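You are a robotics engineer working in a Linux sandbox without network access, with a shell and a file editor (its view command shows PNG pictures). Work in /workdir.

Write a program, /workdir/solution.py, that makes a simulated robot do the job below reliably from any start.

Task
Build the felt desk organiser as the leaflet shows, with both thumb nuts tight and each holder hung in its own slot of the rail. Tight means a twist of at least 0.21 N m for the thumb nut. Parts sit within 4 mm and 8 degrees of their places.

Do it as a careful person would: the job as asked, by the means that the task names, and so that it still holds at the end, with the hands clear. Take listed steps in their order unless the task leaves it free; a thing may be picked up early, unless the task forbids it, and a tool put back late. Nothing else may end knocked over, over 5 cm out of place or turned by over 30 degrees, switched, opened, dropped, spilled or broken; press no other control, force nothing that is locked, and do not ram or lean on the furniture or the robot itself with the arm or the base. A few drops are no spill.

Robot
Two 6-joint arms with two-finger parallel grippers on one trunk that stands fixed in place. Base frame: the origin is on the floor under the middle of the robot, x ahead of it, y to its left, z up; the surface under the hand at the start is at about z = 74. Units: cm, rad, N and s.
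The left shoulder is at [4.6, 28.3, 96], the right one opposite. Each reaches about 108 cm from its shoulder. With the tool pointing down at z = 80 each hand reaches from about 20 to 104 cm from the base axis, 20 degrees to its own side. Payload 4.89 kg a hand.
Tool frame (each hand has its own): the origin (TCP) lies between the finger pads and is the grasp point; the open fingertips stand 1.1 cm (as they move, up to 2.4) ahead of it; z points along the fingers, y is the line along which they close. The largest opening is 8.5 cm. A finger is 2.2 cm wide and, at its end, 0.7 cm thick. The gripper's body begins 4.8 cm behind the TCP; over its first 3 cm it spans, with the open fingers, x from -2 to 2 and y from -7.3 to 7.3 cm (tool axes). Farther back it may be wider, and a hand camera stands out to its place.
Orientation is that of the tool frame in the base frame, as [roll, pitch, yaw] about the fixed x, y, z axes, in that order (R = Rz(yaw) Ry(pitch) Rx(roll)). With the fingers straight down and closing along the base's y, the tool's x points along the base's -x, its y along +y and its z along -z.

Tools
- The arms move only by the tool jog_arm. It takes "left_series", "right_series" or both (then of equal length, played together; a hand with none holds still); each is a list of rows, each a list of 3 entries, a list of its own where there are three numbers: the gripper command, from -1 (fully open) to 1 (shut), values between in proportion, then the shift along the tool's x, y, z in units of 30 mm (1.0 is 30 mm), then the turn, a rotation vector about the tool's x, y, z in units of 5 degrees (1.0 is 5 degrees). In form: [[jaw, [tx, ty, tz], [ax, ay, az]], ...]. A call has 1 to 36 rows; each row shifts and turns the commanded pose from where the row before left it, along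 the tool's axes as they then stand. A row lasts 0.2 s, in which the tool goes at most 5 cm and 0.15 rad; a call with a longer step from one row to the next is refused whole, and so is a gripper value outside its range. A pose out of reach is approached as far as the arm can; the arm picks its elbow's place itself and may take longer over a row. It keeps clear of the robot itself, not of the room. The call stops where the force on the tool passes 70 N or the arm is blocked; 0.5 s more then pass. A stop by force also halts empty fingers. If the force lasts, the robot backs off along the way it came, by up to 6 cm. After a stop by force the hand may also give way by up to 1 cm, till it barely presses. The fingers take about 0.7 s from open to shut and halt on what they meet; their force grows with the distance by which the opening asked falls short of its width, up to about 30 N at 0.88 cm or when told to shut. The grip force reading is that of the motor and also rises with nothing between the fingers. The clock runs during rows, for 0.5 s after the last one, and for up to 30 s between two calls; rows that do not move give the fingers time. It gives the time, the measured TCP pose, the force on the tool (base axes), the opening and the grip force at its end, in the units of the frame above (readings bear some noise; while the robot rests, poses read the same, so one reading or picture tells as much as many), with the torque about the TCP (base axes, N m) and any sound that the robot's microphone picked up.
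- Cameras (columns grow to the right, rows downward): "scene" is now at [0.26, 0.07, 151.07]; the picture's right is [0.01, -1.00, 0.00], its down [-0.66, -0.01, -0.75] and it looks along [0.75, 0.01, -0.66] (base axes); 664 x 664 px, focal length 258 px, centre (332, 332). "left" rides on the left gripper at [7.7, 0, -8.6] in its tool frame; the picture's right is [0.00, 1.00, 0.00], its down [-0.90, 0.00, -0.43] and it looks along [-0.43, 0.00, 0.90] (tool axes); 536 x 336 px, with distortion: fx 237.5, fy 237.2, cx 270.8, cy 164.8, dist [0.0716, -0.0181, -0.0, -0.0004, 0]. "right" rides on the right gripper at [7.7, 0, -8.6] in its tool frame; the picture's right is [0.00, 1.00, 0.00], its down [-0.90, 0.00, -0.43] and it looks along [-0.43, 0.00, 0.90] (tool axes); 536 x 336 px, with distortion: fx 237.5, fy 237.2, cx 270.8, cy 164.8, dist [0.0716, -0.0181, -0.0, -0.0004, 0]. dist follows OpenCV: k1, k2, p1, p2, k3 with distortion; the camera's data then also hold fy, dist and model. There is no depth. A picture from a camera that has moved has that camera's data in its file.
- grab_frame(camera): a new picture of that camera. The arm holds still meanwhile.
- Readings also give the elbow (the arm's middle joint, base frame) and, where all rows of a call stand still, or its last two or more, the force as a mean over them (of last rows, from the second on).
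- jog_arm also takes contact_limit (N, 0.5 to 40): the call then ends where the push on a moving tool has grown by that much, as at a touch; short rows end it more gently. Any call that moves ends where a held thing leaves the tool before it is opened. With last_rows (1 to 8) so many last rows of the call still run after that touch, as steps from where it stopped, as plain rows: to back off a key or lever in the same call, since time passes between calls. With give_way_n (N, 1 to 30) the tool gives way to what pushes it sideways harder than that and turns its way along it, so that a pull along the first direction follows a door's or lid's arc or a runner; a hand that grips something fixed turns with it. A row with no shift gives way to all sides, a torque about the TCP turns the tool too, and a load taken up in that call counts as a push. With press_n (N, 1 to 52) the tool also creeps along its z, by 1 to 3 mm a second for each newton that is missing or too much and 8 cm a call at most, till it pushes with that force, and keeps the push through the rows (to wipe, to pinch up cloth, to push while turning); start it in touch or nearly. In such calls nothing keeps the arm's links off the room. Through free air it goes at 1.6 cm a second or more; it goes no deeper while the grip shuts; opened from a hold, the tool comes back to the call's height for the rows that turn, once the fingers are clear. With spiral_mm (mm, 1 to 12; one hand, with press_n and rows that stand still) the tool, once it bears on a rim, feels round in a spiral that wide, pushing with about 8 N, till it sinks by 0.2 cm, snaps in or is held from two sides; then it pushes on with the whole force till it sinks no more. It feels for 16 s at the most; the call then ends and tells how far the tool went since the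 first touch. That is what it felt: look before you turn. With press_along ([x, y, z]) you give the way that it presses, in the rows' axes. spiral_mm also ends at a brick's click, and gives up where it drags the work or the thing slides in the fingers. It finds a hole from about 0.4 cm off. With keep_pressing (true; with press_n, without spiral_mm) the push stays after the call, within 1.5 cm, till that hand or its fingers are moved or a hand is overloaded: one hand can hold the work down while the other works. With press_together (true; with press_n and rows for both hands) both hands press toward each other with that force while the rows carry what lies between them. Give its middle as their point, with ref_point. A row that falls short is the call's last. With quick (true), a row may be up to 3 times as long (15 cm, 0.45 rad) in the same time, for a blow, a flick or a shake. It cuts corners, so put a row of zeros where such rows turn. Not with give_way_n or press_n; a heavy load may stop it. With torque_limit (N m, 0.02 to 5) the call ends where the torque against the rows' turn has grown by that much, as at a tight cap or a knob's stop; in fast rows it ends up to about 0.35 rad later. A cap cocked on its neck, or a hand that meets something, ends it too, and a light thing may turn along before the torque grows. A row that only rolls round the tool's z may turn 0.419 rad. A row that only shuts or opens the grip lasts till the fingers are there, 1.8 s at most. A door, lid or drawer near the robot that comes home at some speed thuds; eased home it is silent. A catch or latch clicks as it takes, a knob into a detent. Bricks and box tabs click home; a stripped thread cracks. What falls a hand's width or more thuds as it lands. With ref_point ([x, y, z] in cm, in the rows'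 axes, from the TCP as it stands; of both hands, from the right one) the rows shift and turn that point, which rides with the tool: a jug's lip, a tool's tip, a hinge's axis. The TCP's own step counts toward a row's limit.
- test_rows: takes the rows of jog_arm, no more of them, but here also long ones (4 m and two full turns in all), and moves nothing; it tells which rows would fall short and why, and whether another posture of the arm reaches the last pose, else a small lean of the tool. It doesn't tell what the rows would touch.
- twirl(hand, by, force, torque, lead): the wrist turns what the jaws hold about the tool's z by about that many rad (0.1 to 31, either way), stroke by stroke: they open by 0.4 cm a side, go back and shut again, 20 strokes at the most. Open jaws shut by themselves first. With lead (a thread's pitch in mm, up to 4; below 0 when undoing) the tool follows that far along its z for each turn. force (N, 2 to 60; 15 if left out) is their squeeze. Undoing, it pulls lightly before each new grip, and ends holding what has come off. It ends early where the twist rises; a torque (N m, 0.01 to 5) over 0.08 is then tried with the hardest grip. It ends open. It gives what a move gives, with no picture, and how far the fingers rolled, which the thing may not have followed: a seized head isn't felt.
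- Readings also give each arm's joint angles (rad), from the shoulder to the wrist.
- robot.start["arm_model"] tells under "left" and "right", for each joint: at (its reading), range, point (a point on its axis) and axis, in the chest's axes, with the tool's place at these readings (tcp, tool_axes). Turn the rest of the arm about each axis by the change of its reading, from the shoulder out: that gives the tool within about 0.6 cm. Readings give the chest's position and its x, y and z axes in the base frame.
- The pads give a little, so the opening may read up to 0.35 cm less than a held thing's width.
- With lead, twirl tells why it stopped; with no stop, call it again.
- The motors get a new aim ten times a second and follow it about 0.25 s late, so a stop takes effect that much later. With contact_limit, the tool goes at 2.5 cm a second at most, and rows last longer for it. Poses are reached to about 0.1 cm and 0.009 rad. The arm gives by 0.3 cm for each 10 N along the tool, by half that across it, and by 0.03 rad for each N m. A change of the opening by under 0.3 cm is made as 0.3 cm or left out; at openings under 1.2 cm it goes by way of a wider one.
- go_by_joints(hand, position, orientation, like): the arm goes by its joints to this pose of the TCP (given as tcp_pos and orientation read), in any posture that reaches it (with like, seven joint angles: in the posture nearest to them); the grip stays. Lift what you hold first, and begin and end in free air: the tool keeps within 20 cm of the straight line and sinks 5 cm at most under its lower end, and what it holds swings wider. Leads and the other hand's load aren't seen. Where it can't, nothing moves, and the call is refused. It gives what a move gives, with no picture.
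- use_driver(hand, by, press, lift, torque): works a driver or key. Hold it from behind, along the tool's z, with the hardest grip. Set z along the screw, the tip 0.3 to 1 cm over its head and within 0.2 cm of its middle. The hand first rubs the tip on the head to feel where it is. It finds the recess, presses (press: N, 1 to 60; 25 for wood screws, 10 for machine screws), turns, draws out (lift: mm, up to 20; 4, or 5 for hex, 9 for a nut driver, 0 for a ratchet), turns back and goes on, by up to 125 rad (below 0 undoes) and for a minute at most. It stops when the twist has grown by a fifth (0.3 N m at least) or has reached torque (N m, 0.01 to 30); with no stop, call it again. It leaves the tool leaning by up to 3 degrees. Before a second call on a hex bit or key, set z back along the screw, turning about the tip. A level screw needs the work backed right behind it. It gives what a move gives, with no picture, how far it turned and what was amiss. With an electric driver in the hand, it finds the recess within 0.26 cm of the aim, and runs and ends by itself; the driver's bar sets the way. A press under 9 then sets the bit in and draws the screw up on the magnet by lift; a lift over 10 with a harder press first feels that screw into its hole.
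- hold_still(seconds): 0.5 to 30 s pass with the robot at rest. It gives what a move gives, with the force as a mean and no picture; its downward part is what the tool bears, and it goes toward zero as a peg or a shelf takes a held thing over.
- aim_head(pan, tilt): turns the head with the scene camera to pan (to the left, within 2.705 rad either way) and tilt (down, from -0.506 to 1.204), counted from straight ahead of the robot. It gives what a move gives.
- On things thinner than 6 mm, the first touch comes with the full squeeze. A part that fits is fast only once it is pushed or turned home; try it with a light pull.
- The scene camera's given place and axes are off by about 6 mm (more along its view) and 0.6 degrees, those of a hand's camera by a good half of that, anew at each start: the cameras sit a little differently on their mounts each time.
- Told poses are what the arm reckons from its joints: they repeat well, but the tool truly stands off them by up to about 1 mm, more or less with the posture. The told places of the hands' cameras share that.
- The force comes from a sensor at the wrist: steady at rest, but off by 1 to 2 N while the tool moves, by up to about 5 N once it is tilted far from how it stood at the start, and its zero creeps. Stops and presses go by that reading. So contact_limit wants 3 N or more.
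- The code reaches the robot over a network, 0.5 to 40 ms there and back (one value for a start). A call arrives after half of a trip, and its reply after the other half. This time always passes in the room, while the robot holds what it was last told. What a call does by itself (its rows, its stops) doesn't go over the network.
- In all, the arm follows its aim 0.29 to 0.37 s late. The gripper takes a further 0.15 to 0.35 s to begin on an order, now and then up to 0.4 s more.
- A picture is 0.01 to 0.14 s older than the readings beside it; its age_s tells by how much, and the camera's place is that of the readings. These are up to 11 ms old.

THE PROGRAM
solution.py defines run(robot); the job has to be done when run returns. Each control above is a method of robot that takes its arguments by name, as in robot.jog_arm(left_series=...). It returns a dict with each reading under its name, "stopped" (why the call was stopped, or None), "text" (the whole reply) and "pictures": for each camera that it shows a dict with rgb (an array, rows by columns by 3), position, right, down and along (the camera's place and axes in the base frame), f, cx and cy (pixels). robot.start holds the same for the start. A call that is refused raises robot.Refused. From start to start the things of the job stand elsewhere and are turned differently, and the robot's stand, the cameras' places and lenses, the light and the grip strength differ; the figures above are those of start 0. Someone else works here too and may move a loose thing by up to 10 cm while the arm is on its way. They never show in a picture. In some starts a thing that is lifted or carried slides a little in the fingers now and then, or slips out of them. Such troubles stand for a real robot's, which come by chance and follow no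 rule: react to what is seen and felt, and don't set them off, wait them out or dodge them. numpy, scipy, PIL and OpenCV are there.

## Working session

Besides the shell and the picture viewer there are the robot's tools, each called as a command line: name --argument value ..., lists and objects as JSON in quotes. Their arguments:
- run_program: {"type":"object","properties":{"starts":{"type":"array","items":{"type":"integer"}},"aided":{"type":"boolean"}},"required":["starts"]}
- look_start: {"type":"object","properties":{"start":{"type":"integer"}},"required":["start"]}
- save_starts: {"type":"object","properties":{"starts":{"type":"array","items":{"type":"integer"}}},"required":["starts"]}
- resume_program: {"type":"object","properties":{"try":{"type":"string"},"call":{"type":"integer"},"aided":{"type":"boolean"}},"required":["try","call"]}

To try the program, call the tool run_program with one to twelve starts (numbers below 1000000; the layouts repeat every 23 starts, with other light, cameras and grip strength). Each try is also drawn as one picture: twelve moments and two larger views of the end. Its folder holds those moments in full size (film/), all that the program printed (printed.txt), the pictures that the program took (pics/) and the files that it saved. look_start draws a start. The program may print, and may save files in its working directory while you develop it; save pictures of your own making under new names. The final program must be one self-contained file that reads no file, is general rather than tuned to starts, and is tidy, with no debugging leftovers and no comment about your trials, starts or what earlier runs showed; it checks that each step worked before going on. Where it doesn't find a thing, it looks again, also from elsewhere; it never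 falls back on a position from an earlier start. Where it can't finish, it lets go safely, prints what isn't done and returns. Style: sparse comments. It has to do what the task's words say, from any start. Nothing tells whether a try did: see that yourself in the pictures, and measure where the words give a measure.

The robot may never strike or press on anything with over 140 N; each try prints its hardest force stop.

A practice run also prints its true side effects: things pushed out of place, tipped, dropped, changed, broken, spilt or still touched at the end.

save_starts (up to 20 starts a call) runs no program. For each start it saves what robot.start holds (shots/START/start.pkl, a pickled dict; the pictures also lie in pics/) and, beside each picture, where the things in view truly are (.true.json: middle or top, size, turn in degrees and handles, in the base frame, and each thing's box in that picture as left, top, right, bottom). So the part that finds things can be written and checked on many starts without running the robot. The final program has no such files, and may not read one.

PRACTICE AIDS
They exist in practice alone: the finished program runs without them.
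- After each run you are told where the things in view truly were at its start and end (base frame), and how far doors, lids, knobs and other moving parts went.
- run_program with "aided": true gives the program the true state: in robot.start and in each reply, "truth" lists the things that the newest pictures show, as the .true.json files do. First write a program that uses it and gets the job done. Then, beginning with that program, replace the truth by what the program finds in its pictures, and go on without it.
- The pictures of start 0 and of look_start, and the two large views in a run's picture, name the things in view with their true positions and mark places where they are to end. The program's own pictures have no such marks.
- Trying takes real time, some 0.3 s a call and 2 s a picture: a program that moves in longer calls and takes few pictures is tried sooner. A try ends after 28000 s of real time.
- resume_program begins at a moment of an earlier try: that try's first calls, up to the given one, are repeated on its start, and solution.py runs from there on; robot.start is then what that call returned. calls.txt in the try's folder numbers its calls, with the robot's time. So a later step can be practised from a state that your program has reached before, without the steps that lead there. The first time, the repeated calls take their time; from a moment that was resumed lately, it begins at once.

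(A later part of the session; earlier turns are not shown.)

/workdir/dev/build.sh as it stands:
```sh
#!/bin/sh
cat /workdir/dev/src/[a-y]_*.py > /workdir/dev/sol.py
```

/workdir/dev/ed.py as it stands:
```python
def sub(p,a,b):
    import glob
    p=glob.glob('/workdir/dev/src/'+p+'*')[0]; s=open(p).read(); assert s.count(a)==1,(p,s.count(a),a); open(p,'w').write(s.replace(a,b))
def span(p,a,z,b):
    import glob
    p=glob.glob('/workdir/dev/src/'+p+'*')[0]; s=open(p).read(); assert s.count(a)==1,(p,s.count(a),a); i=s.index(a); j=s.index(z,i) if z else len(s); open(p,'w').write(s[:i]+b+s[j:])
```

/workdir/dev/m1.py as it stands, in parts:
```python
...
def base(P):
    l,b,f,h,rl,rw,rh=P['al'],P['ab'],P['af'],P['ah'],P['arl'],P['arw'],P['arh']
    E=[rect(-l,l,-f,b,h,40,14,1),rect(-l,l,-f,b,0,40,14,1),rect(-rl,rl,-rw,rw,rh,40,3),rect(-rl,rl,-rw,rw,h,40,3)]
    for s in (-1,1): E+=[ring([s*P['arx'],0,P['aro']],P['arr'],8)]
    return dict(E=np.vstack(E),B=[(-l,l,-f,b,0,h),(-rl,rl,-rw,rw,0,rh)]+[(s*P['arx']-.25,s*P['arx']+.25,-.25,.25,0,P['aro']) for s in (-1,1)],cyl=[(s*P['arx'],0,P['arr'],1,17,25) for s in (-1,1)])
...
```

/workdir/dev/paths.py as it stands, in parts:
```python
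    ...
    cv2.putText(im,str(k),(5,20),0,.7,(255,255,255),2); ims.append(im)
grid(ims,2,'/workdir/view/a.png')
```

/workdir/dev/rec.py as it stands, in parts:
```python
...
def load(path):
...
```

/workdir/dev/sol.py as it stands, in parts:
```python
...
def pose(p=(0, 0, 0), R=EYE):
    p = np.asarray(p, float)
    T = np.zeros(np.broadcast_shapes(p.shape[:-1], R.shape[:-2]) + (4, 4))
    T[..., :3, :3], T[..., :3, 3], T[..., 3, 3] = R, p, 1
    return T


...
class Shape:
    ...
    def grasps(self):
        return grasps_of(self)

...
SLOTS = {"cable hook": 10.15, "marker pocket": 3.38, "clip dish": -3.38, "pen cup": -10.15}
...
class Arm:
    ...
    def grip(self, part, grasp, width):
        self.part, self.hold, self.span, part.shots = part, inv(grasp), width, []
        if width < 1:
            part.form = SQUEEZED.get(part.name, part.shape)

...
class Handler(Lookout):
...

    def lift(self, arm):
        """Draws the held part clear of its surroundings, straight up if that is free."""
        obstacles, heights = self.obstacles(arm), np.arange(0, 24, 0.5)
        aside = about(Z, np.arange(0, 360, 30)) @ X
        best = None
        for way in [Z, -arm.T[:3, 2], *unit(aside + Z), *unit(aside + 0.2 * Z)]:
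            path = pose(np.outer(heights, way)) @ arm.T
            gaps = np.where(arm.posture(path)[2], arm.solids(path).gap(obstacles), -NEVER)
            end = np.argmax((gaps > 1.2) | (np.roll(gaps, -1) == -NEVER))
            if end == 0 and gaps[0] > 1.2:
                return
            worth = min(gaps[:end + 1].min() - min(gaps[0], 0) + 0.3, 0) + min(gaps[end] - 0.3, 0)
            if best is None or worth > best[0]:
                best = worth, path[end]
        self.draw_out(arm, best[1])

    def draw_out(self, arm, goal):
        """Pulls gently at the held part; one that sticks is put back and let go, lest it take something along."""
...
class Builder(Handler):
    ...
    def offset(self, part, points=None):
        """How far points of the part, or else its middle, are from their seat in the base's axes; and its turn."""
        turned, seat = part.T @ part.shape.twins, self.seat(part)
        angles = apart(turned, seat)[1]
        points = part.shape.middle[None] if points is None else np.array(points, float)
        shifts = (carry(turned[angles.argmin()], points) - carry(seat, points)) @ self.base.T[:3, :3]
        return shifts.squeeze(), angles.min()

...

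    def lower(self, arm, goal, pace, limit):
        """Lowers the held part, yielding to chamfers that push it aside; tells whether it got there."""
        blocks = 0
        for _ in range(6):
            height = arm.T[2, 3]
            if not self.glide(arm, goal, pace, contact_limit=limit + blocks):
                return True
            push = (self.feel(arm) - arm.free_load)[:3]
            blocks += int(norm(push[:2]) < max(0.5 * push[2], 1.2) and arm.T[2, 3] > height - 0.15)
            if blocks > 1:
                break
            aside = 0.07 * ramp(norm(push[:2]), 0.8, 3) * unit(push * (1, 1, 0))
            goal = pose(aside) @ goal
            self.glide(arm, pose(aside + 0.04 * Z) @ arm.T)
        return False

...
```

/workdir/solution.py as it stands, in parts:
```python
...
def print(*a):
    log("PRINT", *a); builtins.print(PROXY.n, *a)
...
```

```bash
cd /workdir/dev; python - <<'E'
from ed import *
sub('g_','''    def lower(self, arm, goal, pace, limit):''','''    def lift(self, arm):
        """A holder that is at its slot leaves it the way it came."""
        shift, hover = self.offset(arm.part)[0], self.hover(arm.part)
        if arm.part.name in SLOTS and norm(shift - Z) < 1.3:
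            self.draw_out(arm, pose((hover[2] - shift[2]) * Z) @ arm.T)
            self.draw_out(arm, pose(hover[1] * self.base.T[:3, 1]) @ arm.T)
        super().lift(arm)

    def lower(self, arm, goal, pace, limit):''')
E
sh build.sh; cat fall.sh; ls *.py | tr '\n' ' '; sed -n 1,60p fake.py | cut -c1-200; ls ../runs/039_start125/st_05*
```

```text
cd /workdir/dev; export OMP_NUM_THREADS=1 OPENBLAS_NUM_THREADS=1
(timeout 560 python fake.py 0 1 2 3 4 5 6 7 8 9 10 11 > f1.txt 2>&1 &  timeout 560 python fake.py 12 13 14 15 16 17 18 19 20 21 22 > f2.txt 2>&1; wait); cat f1.txt f2.txt | uniq | sed 's/panel/pan/g; s/pocket/poc/g; s/\.0//g; s/, /,/g; s/| calls.*cpu/cpu/' | cut -c1-330
cat f1.txt f2.txt | awk '/RISK/{r+=$2;l+=$4;n++} END{print "mean risk",r/n,"len",l/n,n}'
anyrest.py ba.py col.py data.py dv.py ed.py expl.py fake.py final_037.py hov.py hov1.py hov2.py hov3.py hov4.py kin.py lib0.py m1.py m2.py meas.py mem.py nb.py paths.py probe.py probe2.py probe3.py real.py rec.py reg.py sol.py st.py survey_old.py t1.py t2.py t3.py t4.py t5.py t6.py t7.py t8.py t9.py ts.py tsurvey.py v.py why.py x_bar.py x_close.py x_probe.py x_sag.py x_sag2.py z_debug.py """kinematic fake robot; vision replaced by truth"""
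from data import *
import sol, traceback
class Refused(Exception): pass
class Fake:
    Refused=Refused
    def __init__(s,k):
        s.start=pickle.load(open(f'/workdir/shots/{k%23}/start.pkl','rb')); s.o=dict(s.start,stopped=None); s.calls=0; s.t=0; s.pics=0; s.b=None; s.worst=9; s.len=0; s.trace=[]; s.risk={}
        s.T={n:pose(s.o[n+'_tcp_pos'],Rotation.from_euler('xyz',s.o[n+'_orientation']).as_matrix()) for n in('left','right')}
    def jog_arm(s,left_series=None,right_series=None,**k):
        s.calls+=1
        for n,rows in(('left',left_series),('right',right_series)):
            if not rows: continue
            assert len(rows)<=36
            arm=getattr(s.b,n); path=[]
            for j,t,a in rows:
                assert -1<=j<=1 and norm(t)*3<=5.0 and norm(a)*np.radians(5)<=.15,(j,t,a)
                s.T[n]=s.T[n]@pose(np.array(t)*3,rot(np.radians(a)*5)); path.append(s.T[n])
            st,ro,ok=arm.posture(np.array(path))
            if arm.part:
                P=np.array([arm.T]+path)@arm.hold; c=place(P,arm.part.shape.middle); ds=norm(np.diff(c,axis=0),axis=1); h=np.maximum(arm.part.shape.solids.at(P[1:]).lowest()-TABLE,0)
                room=np.minimum(s.b.room(c[1:]),100-c[1:,0]); r=(ds*np.exp(-room/(1.5+(.45 if arm.part.shape is NUT else .25)*h))).sum()
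                s.len+=ds.sum(); s.trace.append((arm.part.name,c,h)); s.risk[arm.part.name]=s.risk.get(arm.part.name,0)+r
            if st.max()>81.3 or abs(ro).max()>3.04: print('   !!unreachable',n,st.max().round(1),abs(ro).max().round(2),[f.name for f in traceback.extract_stack()[-6:-2]])
            w=(1-j)*4.25
            s.o[n+'_opening']=w if w>=s.o[n+'_opening'] and not arm.part else max(w,s.stop(arm,w))
            s.o[n+'_tcp_pos']=s.T[n][:3,3]; s.o[n+'_orientation']=Rotation.from_matrix(s.T[n][:3,:3]).as_euler('xyz')
        s.t+=.2*len(left_series or right_series)+.5
        s.o['stopped']=None; return dict(s.o)
    def stop(s,arm,w):
        if arm.part: return arm.span
        f=[f.name for f in traceback.extract_stack()]
        return (.56 if w==0 and 'drag' in f else s.b.want if 'take' in f and w<s.b.want else 0)
    def twirl(s,hand,**k): s.o[hand+'_opening']=3.6; return dict(s.o,text='',stopped='torque')
    def test_rows(s,**k): return {'text':'every row is in reach'}
    def hold_still(s,**k): s.t+=1; return dict(s.o)
class FB(Builder):
    def __init__(s,r,k):
        r.b=s; s.k=k; super().__init__(r); s.steps=[]
    def shoot(s,arm): s.robot.pics+=1; return None
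    def refit(s,part,shots,wb=False,doubt=None):
        if wb and doubt is not None: part.T=s.seat(part)
        return True
    def close_ups(s,*a,**k): return [] if os.environ.get('FAST') else super().close_ups(*a,**k)
    def watch(s,arm,part,n,*a):
        if os.environ.get('FAST'): return []
        r=super().watch(arm,part,n,*a)
        if len(r)<=n: s.steps.append(f'VIEWS{len(r)-1}/{n}')
        return r
    def is_caught(s,arm): return True
    def is_missing(s,*a): return False
    def inspect(s,*a): s.robot.pics+=1
    def take(s,arm,part,grasp,width): s.want=width; return super().take(arm,part,grasp,width)
    def set_down(s,arm,T):
        part=arm.part; super().set_down(arm,T)
    def verify(s,part): part.T=s.seat(part); s.robot.pics+=2
    def advance(s,plan):
        if plan.step: 
            arm,g,act,wh=plan.step; T=(plan.part.T@plan.grasps.T[g])
            s.steps.append(f'{plan.part.name.split()[-1]}:{arm.name[0]}{"" if act=="mount" else act.split()[0].upper()}{plan.cost:.1f}')
../runs/039_start125/st_0500.pkl
../runs/039_start125/st_0550.pkl
```

```bash
cd /workdir/dev; export OMP_NUM_THREADS=1 OPENBLAS_NUM_THREADS=1; cat > lifttest.py <<'E'
from rec import *
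b,_,_,st=load('039_start125/st_0550.pkl')
part=b.parts['cable hook']; arm=b.left
plan=b.plan(part); a,g,act,_=plan.step
arm.T=part.T@plan.grasps.T[g]; arm.grip(part,plan.grasps.T[g],2.8); arm.width=2.8
def draw(arm,goal):
    arm.T=goal; part.T=goal@arm.hold; print('to',b.offset(part)[0].round(2))
b.draw_out=draw
print(b.offset(part)); b.lift(arm)
E
python lifttest.py; FAST=1 timeout 200 python fake.py 0 9 2>&1 | cut -c1-250; awk 'length>120' sol.py; python -m pyflakes sol.py 2>/dev/null; cp sol.py ../solution.py; cp sol.py final_040.py; cp -r src src_2225
```

```text
(array([-0.2626199 , -0.15329913,  1.18726855]), np.float64(7.143600331661685))
to [-0.26 -0.15  2.2 ]
to [-0.26 -1.45  2.2 ]
0 ok nut:rSET7.1 DRAG[90.0, -4.0]->[80.0, -1.0],4 post:r2.8 post:r2.4 panel:l1.0 rail:l1.5 panel:l0.7 bar:l1.9 nut:rSET7.2 nut:l2.0 nut:r2.0 hook:l2.1 pocket:l1.4 dish:l2.4 cup:r2.3 
    RISK 55 len 747 {'second n': 6, 'first po': 4, 'wide pan': 6, 'first nu': 20} | calls 230 t 545 pics 60 cpu 23
9 ok dish:rSET5.0 pocket:rSET5.4 DRAG[85.0, -6.0]->[72.0, -8.0],16 post:r1.6 post:r1.7 panel:l0.4 rail:l1.3 panel:l0.5 bar:l1.3 nut:r2.0 nut:r2.0 hook:lSET8.5 hook:l2.5 pocket:r0.9 dish:r2.0 cup:rSET9.6 cup:r2.3 
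    RISK 98 len 825 {'marker p': 4, 'first po': 8, 'second p': 15, 'wide pan': 8, 'rail': 6, 'narrow p': 6, 'top bar': 8, 'first nu': 8, 'second n': 9, 'cable ho': 11, 'pen cup': 5} | calls 250 t 586 pics 68 cpu 21
```

run_program --starts '[135,137,138,139,140,141,142,143,144,145,146,147]'

```text
start 135: the program ran to its end; ended at 1370 s after 650 calls; force stops 0; side effects: none; picture: runs/040_start135/film.png
truly, at the start (base frame, cm): organiser base middle [90.7, -6.6, 83.0], turned -96.0 degrees; grooved post middle [85.1, -33.1, 83.4], turned -51.0 degrees; grooved post middle [89.2, -38.1, 83.4], turned -51.0 degrees; wide felt panel middle [86.8, 30.5, 78.4], turned -1.0 degrees; narrow felt panel middle [86.7, 26.0, 77.3], turned -1.0 degrees; slotted rail middle [86.7, 21.1, 76.0], turned -1.0 degrees; top bar middle [83.6, 13.8, 74.5], turned 0.0 degrees; pen cup middle [71.4, -40.5, 77.7], turned 74.0 degrees; clip dish middle [77.8, 2.3, 75.6], turned -60.0 degrees; marker pocket middle [66.0, -2.8, 76.7], turned 86.0 degrees; cable hook middle [73.8, -20.0, 76.5], turned -179.0 degrees; thumb nut middle [66.2, -19.7, 74.8], turned -140.0 degrees; thumb nut middle [79.3, -13.6, 74.8], turned 37.0 degrees; slotted holder middle [86.7, 26.0, 75.1], turned -91.0 degrees
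truly, at the end (base frame, cm): organiser base middle [74.9, -6.7, 83.0], turned -89.0 degrees; grooved post middle [77.0, -21.8, 82.5], turned 91.0 degrees; grooved post middle [76.4, 8.5, 82.5], turned -89.0 degrees; wide felt panel middle [76.7, -6.6, 78.9], turned -89.0 degrees; narrow felt panel middle [76.6, -6.7, 87.3], turned -89.0 degrees; slotted rail middle [76.3, -6.6, 83.5], turned -89.0 degrees; top bar middle [76.7, -6.6, 90.7], turned 91.0 degrees; pen cup middle [73.6, 3.5, 81.1], turned -89.0 degrees; clip dish middle [73.7, -3.4, 83.3], turned -89.0 degrees; marker pocket middle [74.5, -10.1, 82.2], turned -89.0 degrees; cable hook middle [74.4, -16.9, 82.4], turned -89.0 degrees; thumb nut middle [77.0, -22.1, 92.0], turned 165.0 degrees; thumb nut middle [76.4, 8.9, 92.0], turned 84.0 degrees
the rail is not yet in its place
The organiser is built.

start 137: the program ran to its end; ended at 1467 s after 667 calls; force stops 0; side effects: none; picture: runs/040_start137/film.png
truly, at the start (base frame, cm): organiser base middle [94.5, -5.0, 83.0], turned -90.0 degrees; grooved post middle [86.0, -34.3, 83.4], turned -97.0 degrees; grooved post middle [85.3, -40.8, 83.4], turned -97.0 degrees; wide felt panel middle [90.5, 31.2, 78.4], turned -8.0 degrees; narrow felt panel middle [89.8, 26.8, 77.3], turned -8.0 degrees; slotted rail middle [89.2, 21.9, 76.0], turned -8.0 degrees; top bar middle [87.2, 15.9, 74.5], turned 1.0 degrees; pen cup middle [81.4, -17.3, 77.7], turned -31.0 degrees; clip dish middle [81.4, -6.0, 75.6], turned 159.0 degrees; marker pocket middle [77.5, 10.3, 76.7], turned 82.0 degrees; cable hook middle [72.2, -38.9, 76.5], turned 75.0 degrees; thumb nut middle [74.9, -9.8, 74.8], turned 113.0 degrees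; thumb nut middle [75.5, -25.2, 74.8], turned 83.0 degrees; slotted holder middle [89.8, 26.8, 75.1], turned -98.0 degrees; peg holder middle [85.7, -37.4, 76.0], turned -97.0 degrees
truly, at the end (base frame, cm): organiser base middle [75.2, -5.0, 83.0], turned -90.0 degrees; grooved post middle [77.0, -20.1, 82.5], turned 88.0 degrees; grooved post middle [77.1, 10.2, 82.5], turned -90.0 degrees; wide felt panel middle [77.1, -5.0, 78.9], turned 90.0 degrees; narrow felt panel middle [77.0, -4.9, 87.3], turned 90.0 degrees; slotted rail middle [76.7, -4.9, 83.6], turned -90.0 degrees; top bar middle [77.1, -4.9, 90.7], turned 90.0 degrees; pen cup middle [74.2, 5.3, 81.2], turned -90.0 degrees; clip dish middle [74.2, -1.5, 83.3], turned -90.0 degrees; marker pocket middle [74.8, -8.2, 82.2], turned -90.0 degrees; cable hook middle [74.5, -15.0, 82.5], turned -90.0 degrees; thumb nut middle [77.0, -20.5, 92.0], turned -46.0 degrees; thumb nut middle [77.1, 10.5, 92.0], turned 37.0 degrees
the marker pocket slipped out of the right hand
The organiser is built.

start 138: the program ran to its end; ended at 1388 s after 610 calls; force stops 0; side effects: flag sign tipped; flag blue was pushed out of place; flag sign was pushed out of place; flag holder0 was pushed out of place; picture: runs/040_start138/film.png
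truly, at the start (base frame, cm): organiser base middle [88.2, -3.3, 83.0], turned -99.0 degrees; grooved post middle [94.9, -28.8, 83.4], turned -97.0 degrees; grooved post middle [94.1, -35.3, 83.4], turned -97.0 degrees; wide felt panel middle [87.8, 37.0, 78.4], turned 3.0 degrees; narrow felt panel middle [88.0, 32.6, 77.3], turned 3.0 degrees; slotted rail middle [88.2, 27.7, 76.0], turned 3.0 degrees; top bar middle [78.8, 20.4, 74.5], turned 0.0 degrees; pen cup middle [77.5, -34.7, 77.7], turned -103.0 degrees; clip dish middle [70.0, 12.1, 75.6], turned 168.0 degrees; marker pocket middle [67.9, -16.9, 76.7], turned 174.0 degrees; cable hook middle [69.3, 3.2, 76.5], turned -14.0 degrees; thumb nut middle [63.9, -31.2, 74.8], turned 176.0 degrees; thumb nut middle [73.2, -5.2, 74.8], turned 82.0 degrees; peg holder middle [94.5, -31.9, 76.0], turned -97.0 degrees
truly, at the end (base frame, cm): organiser base middle [79.0, -1.4, 83.0], turned -94.0 degrees; grooved post middle [81.9, 13.6, 82.5], turned -94.0 degrees; grooved post middle [79.6, -16.6, 82.5], turned 84.0 degrees; wide felt panel middle [80.8, -1.5, 79.0], turned -94.0 degrees; narrow felt panel middle [80.7, -1.5, 87.3], turned -94.0 degrees; slotted rail middle [80.4, -1.4, 83.6], turned -94.0 degrees; top bar middle [80.7, -1.5, 90.7], turned -94.0 degrees; pen cup middle [78.7, 8.8, 81.2], turned -94.0 degrees; clip dish middle [78.1, 2.1, 83.4], turned -94.0 degrees; marker pocket middle [78.3, -4.8, 82.2], turned -94.0 degrees; cable hook middle [77.5, -11.4, 82.5], turned -94.0 degrees; thumb nut middle [79.6, -16.9, 92.0], turned -132.0 degrees; thumb nut middle [82.0, 14.0, 92.0], turned 142.0 degrees
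the first nut was not where the fingers came down
The organiser is built.

start 139: the program ran to its end; ended at 1909 s after 837 calls; force stops 0; side effects: none; picture: runs/040_start139/film.png
truly, at the start (base frame, cm): organiser base middle [92.2, -5.6, 83.0], turned 106.0 degrees; grooved post middle [91.6, -33.7, 83.4], turned -99.0 degrees; grooved post middle [90.5, -40.1, 83.4], turned -99.0 degrees; wide felt panel middle [85.4, 29.7, 78.4], turned 3.0 degrees; narrow felt panel middle [85.7, 25.2, 77.3], turned 3.0 degrees; slotted rail middle [86.0, 20.3, 76.0], turned 3.0 degrees; top bar middle [87.0, 15.3, 74.5], turned 0.0 degrees; pen cup middle [79.4, -35.2, 77.7], turned 104.0 degrees; clip dish middle [70.7, -3.0, 75.6], turned -39.0 degrees; marker pocket middle [78.3, -6.2, 76.7], turned -162.0 degrees; cable hook middle [77.0, -19.2, 76.5], turned 72.0 degrees; thumb nut middle [72.7, -41.3, 74.8], turned -24.0 degrees; thumb nut middle [77.2, -27.3, 74.8], turned -47.0 degrees; peg holder middle [91.1, -36.7, 76.0], turned -99.0 degrees
truly, at the end (base frame, cm): organiser base middle [73.6, -7.5, 83.0], turned 90.0 degrees; grooved post middle [71.8, 7.6, 82.5], turned -92.0 degrees; grooved post middle [71.8, -22.6, 82.5], turned 90.0 degrees; wide felt panel middle [71.7, -7.6, 79.0], turned 90.0 degrees; narrow felt panel middle [71.8, -7.5, 87.3], turned -90.0 degrees; slotted rail middle [72.1, -7.5, 83.6], turned 90.0 degrees; top bar middle [71.8, -7.5, 90.7], turned -90.0 degrees; pen cup middle [74.6, -17.8, 81.2], turned 90.0 degrees; clip dish middle [74.7, -10.9, 83.4], turned 90.0 degrees; marker pocket middle [74.0, -4.1, 82.3], turned 90.0 degrees; cable hook middle [74.3, 2.6, 82.5], turned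 90.0 degrees; thumb nut middle [71.8, 8.0, 92.0], turned -177.0 degrees; thumb nut middle [71.8, -23.0, 92.0], turned -163.0 degrees
the clip dish is not where it was
the clip dish was not found
the cable hook slipped out of the right hand
The organiser is built.

start 140: the program ran to its end; ended at 1637 s after 618 calls; force stops 0; side effects: none; picture: runs/040_start140/film.png
truly, at the start (base frame, cm): organiser base middle [92.8, -13.9, 83.0], turned 84.0 degrees; grooved post middle [97.9, -38.7, 83.4], turned -84.0 degrees; grooved post middle [98.6, -45.2, 83.4], turned -84.0 degrees; wide felt panel middle [82.1, 23.6, 78.4], turned 0.0 degrees; narrow felt panel middle [82.1, 19.1, 77.3], turned 0.0 degrees; slotted rail middle [82.1, 14.2, 76.0], turned 0.0 degrees; top bar middle [81.4, 9.0, 74.5], turned -2.0 degrees; pen cup middle [78.4, -27.5, 77.7], turned 99.0 degrees; clip dish middle [68.6, -33.9, 75.6], turned -41.0 degrees; marker pocket middle [76.3, -14.0, 76.7], turned -173.0 degrees; cable hook middle [77.5, -35.6, 76.5], turned -4.0 degrees; thumb nut middle [69.3, -44.6, 74.8], turned -7.0 degrees; thumb nut middle [76.7, -45.0, 74.8], turned 33.0 degrees; slotted holder middle [82.1, 19.1, 75.1], turned -90.0 degrees; spear finial middle [70.5, -74.5, 75.5], turned 180.0 degrees; peg holder middle [98.3, -41.8, 76.0], turned -84.0 degrees
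truly, at the end (base frame, cm): organiser base middle [73.1, -11.9, 83.0], turned 88.0 degrees; grooved post middle [71.8, 3.3, 82.5], turned -92.0 degrees; grooved post middle [70.8, -26.9, 82.5], turned 88.0 degrees; wide felt panel middle [71.3, -11.8, 79.0], turned -92.0 degrees; narrow felt panel middle [71.3, -11.9, 87.4], turned -92.0 degrees; slotted rail middle [71.7, -11.8, 83.6], turned 88.0 degrees; top bar middle [71.4, -11.8, 90.7], turned 88.0 degrees; pen cup middle [73.8, -22.0, 81.2], turned 88.0 degrees; clip dish middle [74.1, -15.2, 83.4], turned 88.0 degrees; marker pocket middle [73.6, -8.5, 82.3], turned 88.0 degrees; cable hook middle [74.2, -1.8, 82.5], turned 88.0 degrees; thumb nut middle [70.8, -27.3, 92.0], turned -98.0 degrees; thumb nut middle [71.8, 3.7, 92.0], turned 32.0 degrees
The organiser is built.

start 141: the program ran to its end; ended at 1948 s after 1036 calls; force stops 0; side effects: none; picture: runs/040_start141/film.png
truly, at the start (base frame, cm): organiser base middle [87.5, -2.3, 83.0], turned -89.0 degrees; grooved post middle [95.3, -28.1, 83.4], turned -89.0 degrees; grooved post middle [95.4, -34.6, 83.4], turned -89.0 degrees; wide felt panel middle [90.4, 35.6, 78.4], turned 0.0 degrees; narrow felt panel middle [90.3, 31.1, 77.3], turned 0.0 degrees; slotted rail middle [102.0, 26.2, 75.8], turned 0.0 degrees; top bar middle [84.6, 21.3, 74.5], turned 0.0 degrees; pen cup middle [77.2, 6.2, 77.7], turned -9.0 degrees; clip dish middle [65.5, 6.2, 75.6], turned -74.0 degrees; marker pocket middle [75.1, -15.1, 76.7], turned 52.0 degrees; cable hook middle [74.7, -8.0, 76.5], turned -88.0 degrees; thumb nut middle [68.6, -24.1, 74.8], turned -177.0 degrees; thumb nut middle [91.9, -42.6, 74.8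], turned -5.0 degrees; slotted holder middle [90.3, 31.1, 75.1], turned -90.0 degrees; peg holder middle [95.3, -31.2, 76.0], turned -89.0 degrees
truly, at the end (base frame, cm): organiser base middle [85.8, -0.6, 83.0], turned -92.0 degrees; grooved post middle [87.2, -15.7, 82.5], turned 88.0 degrees; grooved post middle [88.1, 14.5, 82.5], turned -92.0 degrees; wide felt panel middle [87.6, -0.7, 78.9], turned 88.0 degrees; narrow felt panel middle [87.6, -0.7, 87.3], turned -92.0 degrees; slotted rail middle [87.2, -0.6, 83.6], turned -92.0 degrees; top bar middle [87.6, -0.6, 90.7], turned -92.0 degrees; pen cup middle [85.1, 9.6, 81.2], turned -92.0 degrees; clip dish middle [84.8, 2.7, 83.3], turned -92.0 degrees; marker pocket middle [85.3, -4.0, 82.2], turned -92.0 degrees; cable hook middle [84.8, -10.7, 82.5], turned -92.0 degrees; thumb nut middle [88.1, 14.8, 92.0], turned 117.0 degrees; thumb nut middle [87.2, -16.1, 92.0], turned 83.0 degrees
the pen cup was not found
the rail was not where the fingers came down
The organiser is built.

start 142: the program ran to its end; ended at 1423 s after 656 calls; force stops 0; side effects: none; picture: runs/040_start142/film.png
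truly, at the start (base frame, cm): organiser base middle [95.5, -5.5, 83.0], turned -78.0 degrees; grooved post middle [91.2, -31.0, 83.4], turned -78.0 degrees; grooved post middle [92.6, -37.3, 83.4], turned -78.0 degrees; wide felt panel middle [87.8, 31.3, 78.4], turned -1.0 degrees; narrow felt panel middle [87.7, 26.8, 77.3], turned -1.0 degrees; slotted rail middle [87.6, 21.9, 76.0], turned -1.0 degrees; top bar middle [87.6, 16.1, 74.5], turned -1.0 degrees; pen cup middle [74.8, -5.4, 77.7], turned -114.0 degrees; clip dish middle [79.8, 9.3, 75.6], turned -45.0 degrees; marker pocket middle [72.8, 8.8, 76.7], turned -91.0 degrees; cable hook middle [82.6, -8.7, 76.5], turned -167.0 degrees; thumb nut middle [80.9, -40.1, 74.8], turned -32.0 degrees; thumb nut middle [75.5, -25.0, 74.8], turned 4.0 degrees; slotted holder middle [87.7, 26.8, 75.1], turned -91.0 degrees; peg holder middle [91.8, -34.0, 76.0], turned -78.0 degrees
truly, at the end (base frame, cm): organiser base middle [75.7, -3.4, 83.0], turned -91.0 degrees; grooved post middle [77.4, -18.6, 82.5], turned 89.0 degrees; grooved post middle [77.6, 11.7, 82.5], turned -91.0 degrees; wide felt panel middle [77.5, -3.6, 79.0], turned -90.0 degrees; narrow felt panel middle [77.5, -3.5, 87.4], turned -90.0 degrees; slotted rail middle [77.1, -3.4, 83.6], turned -90.0 degrees; top bar middle [77.5, -3.4, 90.7], turned -90.0 degrees; pen cup middle [74.7, 6.8, 81.2], turned -90.0 degrees; clip dish middle [74.6, 0.0, 83.4], turned -90.0 degrees; marker pocket middle [75.3, -6.8, 82.3], turned -90.0 degrees; cable hook middle [74.9, -13.5, 82.5], turned -90.0 degrees; thumb nut middle [77.4, -18.9, 92.0], turned -147.0 degrees; thumb nut middle [77.6, 12.1, 92.0], turned -108.0 degrees
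The organiser is built.

start 143: the program ran to its end; ended at 1451 s after 649 calls; force stops 0; side effects: none; picture: runs/040_start143/film.png
truly, at the start (base frame, cm): organiser base middle [80.9, -13.0, 83.0], turned -78.0 degrees; grooved post middle [87.5, -35.4, 83.4], turned -90.0 degrees; grooved post middle [87.5, -41.9, 83.4], turned -90.0 degrees; wide felt panel middle [84.2, 26.5, 78.4], turned 8.0 degrees; narrow felt panel middle [84.8, 22.0, 77.3], turned 8.0 degrees; slotted rail middle [85.5, 17.2, 76.0], turned 8.0 degrees; top bar middle [82.9, 9.0, 74.5], turned -3.0 degrees; pen cup middle [99.2, -24.9, 77.7], turned -174.0 degrees; clip dish middle [66.1, -21.2, 75.6], turned 35.0 degrees; marker pocket middle [96.3, -15.1, 76.7], turned -127.0 degrees; cable hook middle [72.8, -37.1, 76.5], turned 146.0 degrees; thumb nut middle [78.4, -39.3, 74.8], turned 10.0 degrees; thumb nut middle [82.9, -51.2, 74.8], turned 171.0 degrees; peg holder middle [87.5, -38.5, 76.0], turned -90.0 degrees; slotted holder middle [84.8, 22.0, 75.1], turned -82.0 degrees
truly, at the end (base frame, cm): organiser base middle [69.5, -13.1, 83.0], turned -89.0 degrees; grooved post middle [71.5, -28.2, 82.5], turned 89.0 degrees; grooved post middle [71.1, 2.0, 82.5], turned -89.0 degrees; wide felt panel middle [71.3, -13.2, 79.0], turned 91.0 degrees; narrow felt panel middle [71.3, -13.0, 87.3], turned -89.0 degrees; slotted rail middle [70.9, -13.1, 83.6], turned -89.0 degrees; top bar middle [71.3, -13.1, 90.7], turned -89.0 degrees; pen cup middle [68.3, -3.0, 81.2], turned -89.0 degrees; clip dish middle [68.4, -9.7, 83.4], turned -89.0 degrees; marker pocket middle [69.1, -16.5, 82.2], turned -89.0 degrees; cable hook middle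 [68.9, -23.2, 82.5], turned -89.0 degrees; thumb nut middle [71.1, 2.4, 92.0], turned -170.0 degrees; thumb nut middle [71.5, -28.6, 92.0], turned 35.0 degrees
the second nut is not where it was
the clip dish slipped out of the right hand
The organiser is built.

start 144: the program ran to its end; ended at 1283 s after 578 calls; force stops 0; side effects: none; picture: runs/040_start144/film.png
truly, at the start (base frame, cm): organiser base middle [88.6, -0.7, 83.0], turned -86.0 degrees; grooved post middle [91.1, -27.8, 83.4], turned -85.0 degrees; grooved post middle [91.7, -34.3, 83.4], turned -85.0 degrees; wide felt panel middle [85.1, 35.6, 78.4], turned 8.0 degrees; narrow felt panel middle [85.8, 31.1, 77.3], turned 8.0 degrees; slotted rail middle [86.4, 26.3, 76.0], turned 8.0 degrees; top bar middle [82.0, 20.3, 74.5], turned 0.0 degrees; pen cup middle [70.4, -5.4, 77.7], turned 143.0 degrees; clip dish middle [70.5, 13.6, 75.6], turned 127.0 degrees; marker pocket middle [77.0, -25.4, 76.7], turned 91.0 degrees; cable hook middle [75.3, 2.8, 76.5], turned 28.0 degrees; thumb nut middle [68.5, -17.2, 74.8], turned -8.0 degrees; thumb nut middle [77.9, -33.6, 74.8], turned -171.0 degrees; slotted holder middle [85.8, 31.1, 75.1], turned -82.0 degrees
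truly, at the end (base frame, cm): organiser base middle [80.1, -0.7, 83.0], turned -89.0 degrees; grooved post middle [81.8, 14.4, 82.5], turned -89.0 degrees; grooved post middle [82.2, -15.9, 82.5], turned 91.0 degrees; wide felt panel middle [82.0, -0.9, 79.0], turned -89.0 degrees; narrow felt panel middle [81.9, -0.7, 87.4], turned -89.0 degrees; slotted rail middle [81.6, -0.8, 83.7], turned -89.0 degrees; top bar middle [82.0, -0.7, 90.7], turned 91.0 degrees; pen cup middle [79.0, 9.4, 81.3], turned -89.0 degrees; clip dish middle [79.0, 2.6, 83.4], turned -89.0 degrees; marker pocket middle [79.8, -4.2, 82.3], turned -89.0 degrees; cable hook middle [79.5, -10.9, 82.5], turned -89.0 degrees; thumb nut middle [81.7, 14.8, 92.0], turned -137.0 degrees; thumb nut middle [82.1, -16.2, 92.0], turned -90.0 degrees
The organiser is built.

start 145: the program ran to its end; ended at 1334 s after 675 calls; force stops 0; side effects: none; picture: runs/040_start145/film.png
truly, at the start (base frame, cm): organiser base middle [88.8, -1.2, 83.0], turned -87.0 degrees; grooved post middle [83.3, -29.6, 83.4], turned -89.0 degrees; grooved post middle [83.4, -36.1, 83.4], turned -89.0 degrees; wide felt panel middle [88.4, 35.4, 78.4], turned 9.0 degrees; narrow felt panel middle [89.1, 31.0, 77.3], turned 9.0 degrees; slotted rail middle [91.3, 26.4, 76.0], turned 9.0 degrees; top bar middle [79.0, 20.1, 74.5], turned -1.0 degrees; pen cup middle [87.5, -47.4, 77.7], turned -90.0 degrees; clip dish middle [64.7, 13.2, 75.6], turned -23.0 degrees; marker pocket middle [73.7, -1.3, 76.7], turned -138.0 degrees; cable hook middle [98.4, -29.3, 76.5], turned -167.0 degrees; thumb nut middle [77.1, -37.2, 74.8], turned -88.0 degrees; thumb nut middle [69.6, -15.8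, 74.8], turned 164.0 degrees; slotted holder middle [89.1, 31.0, 75.1], turned -81.0 degrees; peg holder middle [83.4, -32.7, 76.0], turned -89.0 degrees
truly, at the end (base frame, cm): organiser base middle [77.2, -1.3, 83.0], turned -87.0 degrees; grooved post middle [79.9, -16.2, 82.5], turned 92.0 degrees; grooved post middle [78.0, 13.9, 82.5], turned -87.0 degrees; wide felt panel middle [79.0, -1.2, 78.9], turned 94.0 degrees; narrow felt panel middle [78.9, -1.2, 87.3], turned 94.0 degrees; slotted rail middle [78.6, -1.2, 83.6], turned -86.0 degrees; top bar middle [79.0, -1.1, 90.7], turned 93.0 degrees; pen cup middle [75.5, 8.7, 81.2], turned -86.0 degrees; clip dish middle [75.9, 2.0, 83.4], turned -86.0 degrees; marker pocket middle [76.9, -4.7, 82.2], turned -86.0 degrees; cable hook middle [77.0, -11.5, 82.5], turned -86.0 degrees; thumb nut middle [79.9, -16.6, 92.0], turned -71.0 degrees; thumb nut middle [78.0, 14.3, 92.0], turned -161.0 degrees
the marker pocket did not stay as it was set down
the narrow panel slipped out of the left hand
The organiser is built.

start 146: the program ran to its end; ended at 1398 s after 682 calls; force stops 0; side effects: none; picture: runs/040_start146/film.png
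truly, at the start (base frame, cm): organiser base middle [95.2, -0.1, 83.0], turned -91.0 degrees; grooved post middle [87.8, -22.7, 83.4], turned -89.0 degrees; grooved post middle [88.0, -29.2, 83.4], turned -89.0 degrees; wide felt panel middle [79.3, 36.5, 78.4], turned -4.0 degrees; narrow felt panel middle [78.9, 32.1, 77.3], turned -4.0 degrees; slotted rail middle [78.6, 27.2, 76.0], turned -4.0 degrees; top bar middle [81.3, 21.8, 74.5], turned -1.0 degrees; pen cup middle [75.9, -3.4, 77.7], turned 63.0 degrees; clip dish middle [68.8, -18.1, 75.6], turned -89.0 degrees; marker pocket middle [78.1, -11.1, 76.7], turned 11.0 degrees; cable hook middle [82.2, 5.4, 76.5], turned 57.0 degrees; thumb nut middle [80.0, -23.6, 74.8], turned 94.0 degrees; thumb nut middle [76.4, -36.4, 74.8], turned -14.0 degrees; slotted holder middle [78.9, 32.1, 75.1], turned -94.0 degrees; peg holder middle [87.9, -25.8, 76.0], turned -89.0 degrees
truly, at the end (base frame, cm): organiser base middle [77.5, -0.1, 83.0], turned -88.0 degrees; grooved post middle [79.8, -15.1, 82.5], turned 92.0 degrees; grooved post middle [78.9, 15.1, 82.5], turned -88.0 degrees; wide felt panel middle [79.4, 0.1, 79.0], turned -88.0 degrees; narrow felt panel middle [79.3, -0.1, 87.4], turned 92.0 degrees; slotted rail middle [79.0, 0.1, 83.6], turned -88.0 degrees; top bar middle [79.3, 0.1, 90.7], turned 92.0 degrees; pen cup middle [76.2, 10.0, 81.2], turned -88.0 degrees; clip dish middle [76.3, 3.3, 83.4], turned -88.0 degrees; marker pocket middle [77.2, -3.5, 82.3], turned -88.0 degrees; cable hook middle [77.1, -10.2, 82.5], turned -88.0 degrees; thumb nut middle [78.8, 15.5, 92.0], turned -84.0 degrees; thumb nut middle [79.8, -15.5, 92.0], turned -83.0 degrees
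the second nut slipped out of the right hand
the right arm did not get there: it has no clear way
The organiser is built.

start 147: the program ran to its end; ended at 1431 s after 620 calls; force stops 0; side effects: none; picture: runs/040_start147/film.png
truly, at the start (base frame, cm): organiser base middle [86.9, -6.1, 83.0], turned 76.0 degrees; grooved post middle [96.0, -34.5, 83.4], turned -69.0 degrees; grooved post middle [98.4, -40.5, 83.4], turned -69.0 degrees; wide felt panel middle [83.0, 30.2, 78.4], turned 4.0 degrees; narrow felt panel middle [83.3, 25.7, 77.3], turned 4.0 degrees; slotted rail middle [83.7, 20.8, 76.0], turned 4.0 degrees; top bar middle [87.1, 14.6, 74.5], turned 0.0 degrees; pen cup middle [100.9, -22.5, 77.7], turned -5.0 degrees; clip dish middle [70.4, -10.1, 75.6], turned 81.0 degrees; marker pocket middle [71.3, 3.9, 76.7], turned 3.0 degrees; cable hook middle [70.6, -29.2, 76.5], turned 71.0 degrees; thumb nut middle [76.1, -42.7, 74.8], turned -51.0 degrees; thumb nut middle [81.2, -32.7, 74.8], turned -144.0 degrees; slotted holder middle [83.3, 25.7, 75.1], turned -86.0 degrees; peg holder middle [97.1, -37.4, 76.0], turned -69.0 degrees
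truly, at the end (base frame, cm): organiser base middle [74.2, -8.1, 83.0], turned 88.0 degrees; grooved post middle [72.0, -23.1, 82.5], turned 88.0 degrees; grooved post middle [72.9, 7.1, 82.5], turned -92.0 degrees; wide felt panel middle [72.4, -8.0, 79.0], turned -92.0 degrees; narrow felt panel middle [72.5, -8.0, 87.3], turned 88.0 degrees; slotted rail middle [72.8, -8.0, 83.6], turned 88.0 degrees; top bar middle [72.4, -8.0, 90.7], turned -92.0 degrees; pen cup middle [75.0, -18.2, 81.2], turned 88.0 degrees; clip dish middle [75.2, -11.6, 83.4], turned 88.0 degrees; marker pocket middle [74.7, -4.7, 82.3], turned 88.0 degrees; cable hook middle [75.3, 2.0, 82.5], turned 88.0 degrees; thumb nut middle [72.9, 7.5, 92.0], turned 122.0 degrees; thumb nut middle [72.0, -23.5, 92.0], turned 44.0 degrees
the clip dish is not to be seen in its place
The organiser is built.
```

View /workdir/runs/040_start138/film.png

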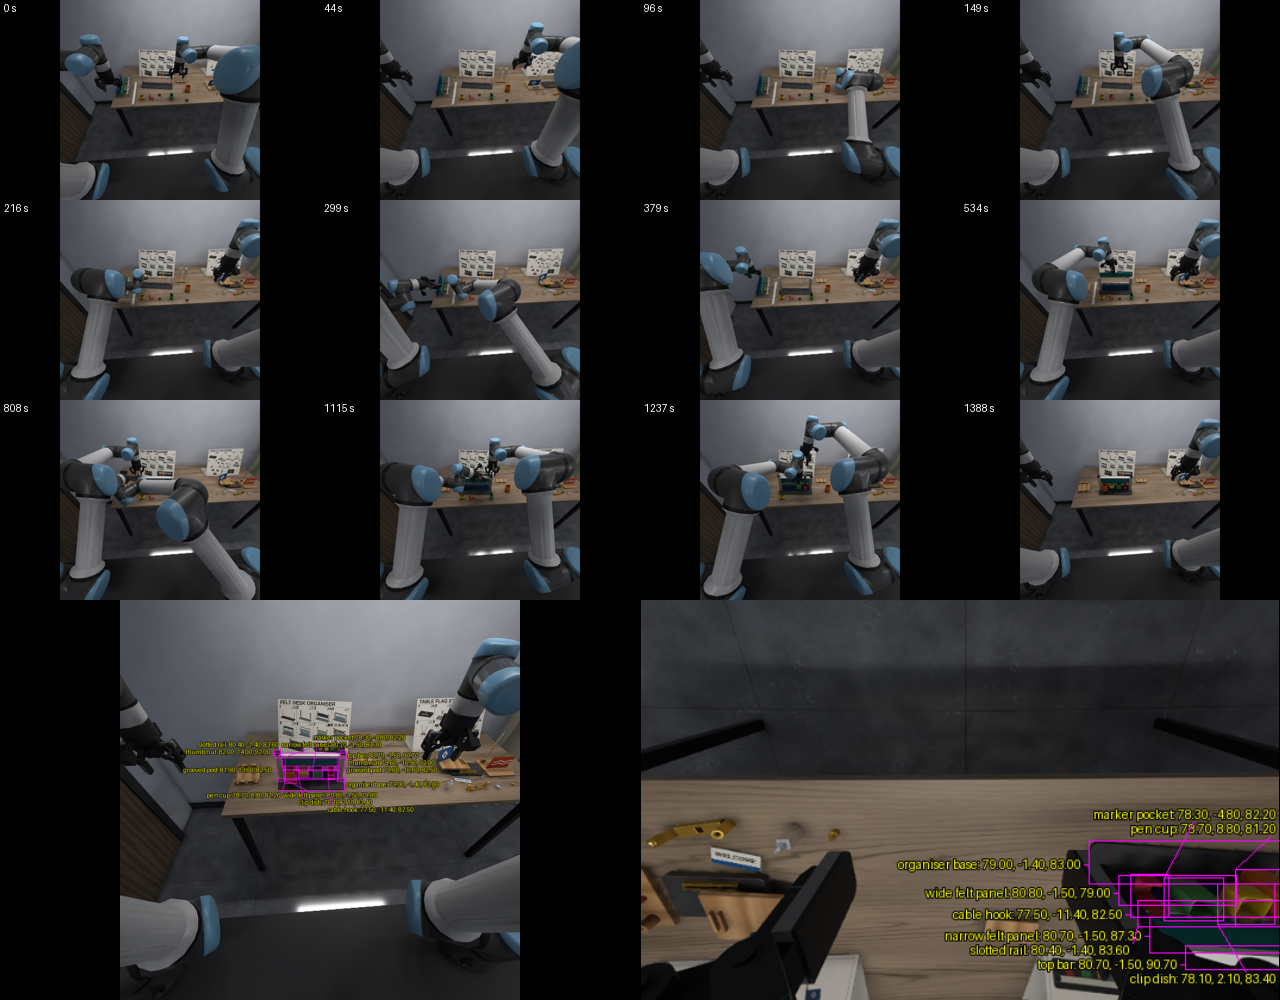

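```bash
cd /workdir; ls runs/040_start138 runs/040_start138/film; cat runs/040_start138/printed.txt
```

```text
runs/040_start138:
calls.txt
film
film.png
pics
printed.txt
solution.py

runs/040_start138/film:
00_0s.png
01_44s.png
02_96s.png
03_149s.png
04_216s.png
05_299s.png
06_379s.png
07_534s.png
08_808s.png
09_1115s.png
10_1237s.png
11_1388s.png
the first nut was not where the fingers came down
The organiser is built.
```

```bash
cd /workdir/runs/040_start138; python - <<'E'
import cv2,glob,numpy as np
ims=[]
for f in sorted(glob.glob('film/*.png')):
    im=cv2.imread(f); s=im.shape[0]/664
    c=im[int(150*s):int(360*s),int(400*s):int(664*s)]; c=cv2.resize(c,(396,315),interpolation=cv2.INTER_CUBIC); c=(255*(c/255)**.7).astype('uint8')
    cv2.putText(c,f[5:-4],(5,15),0,.5,(0,255,255),1); ims.append(c)
cv2.imwrite('/workdir/view/a.png',np.vstack([np.hstack(ims[i:i+4]) for i in range(0,12,4)]))
E
```

```text
(no output)
```

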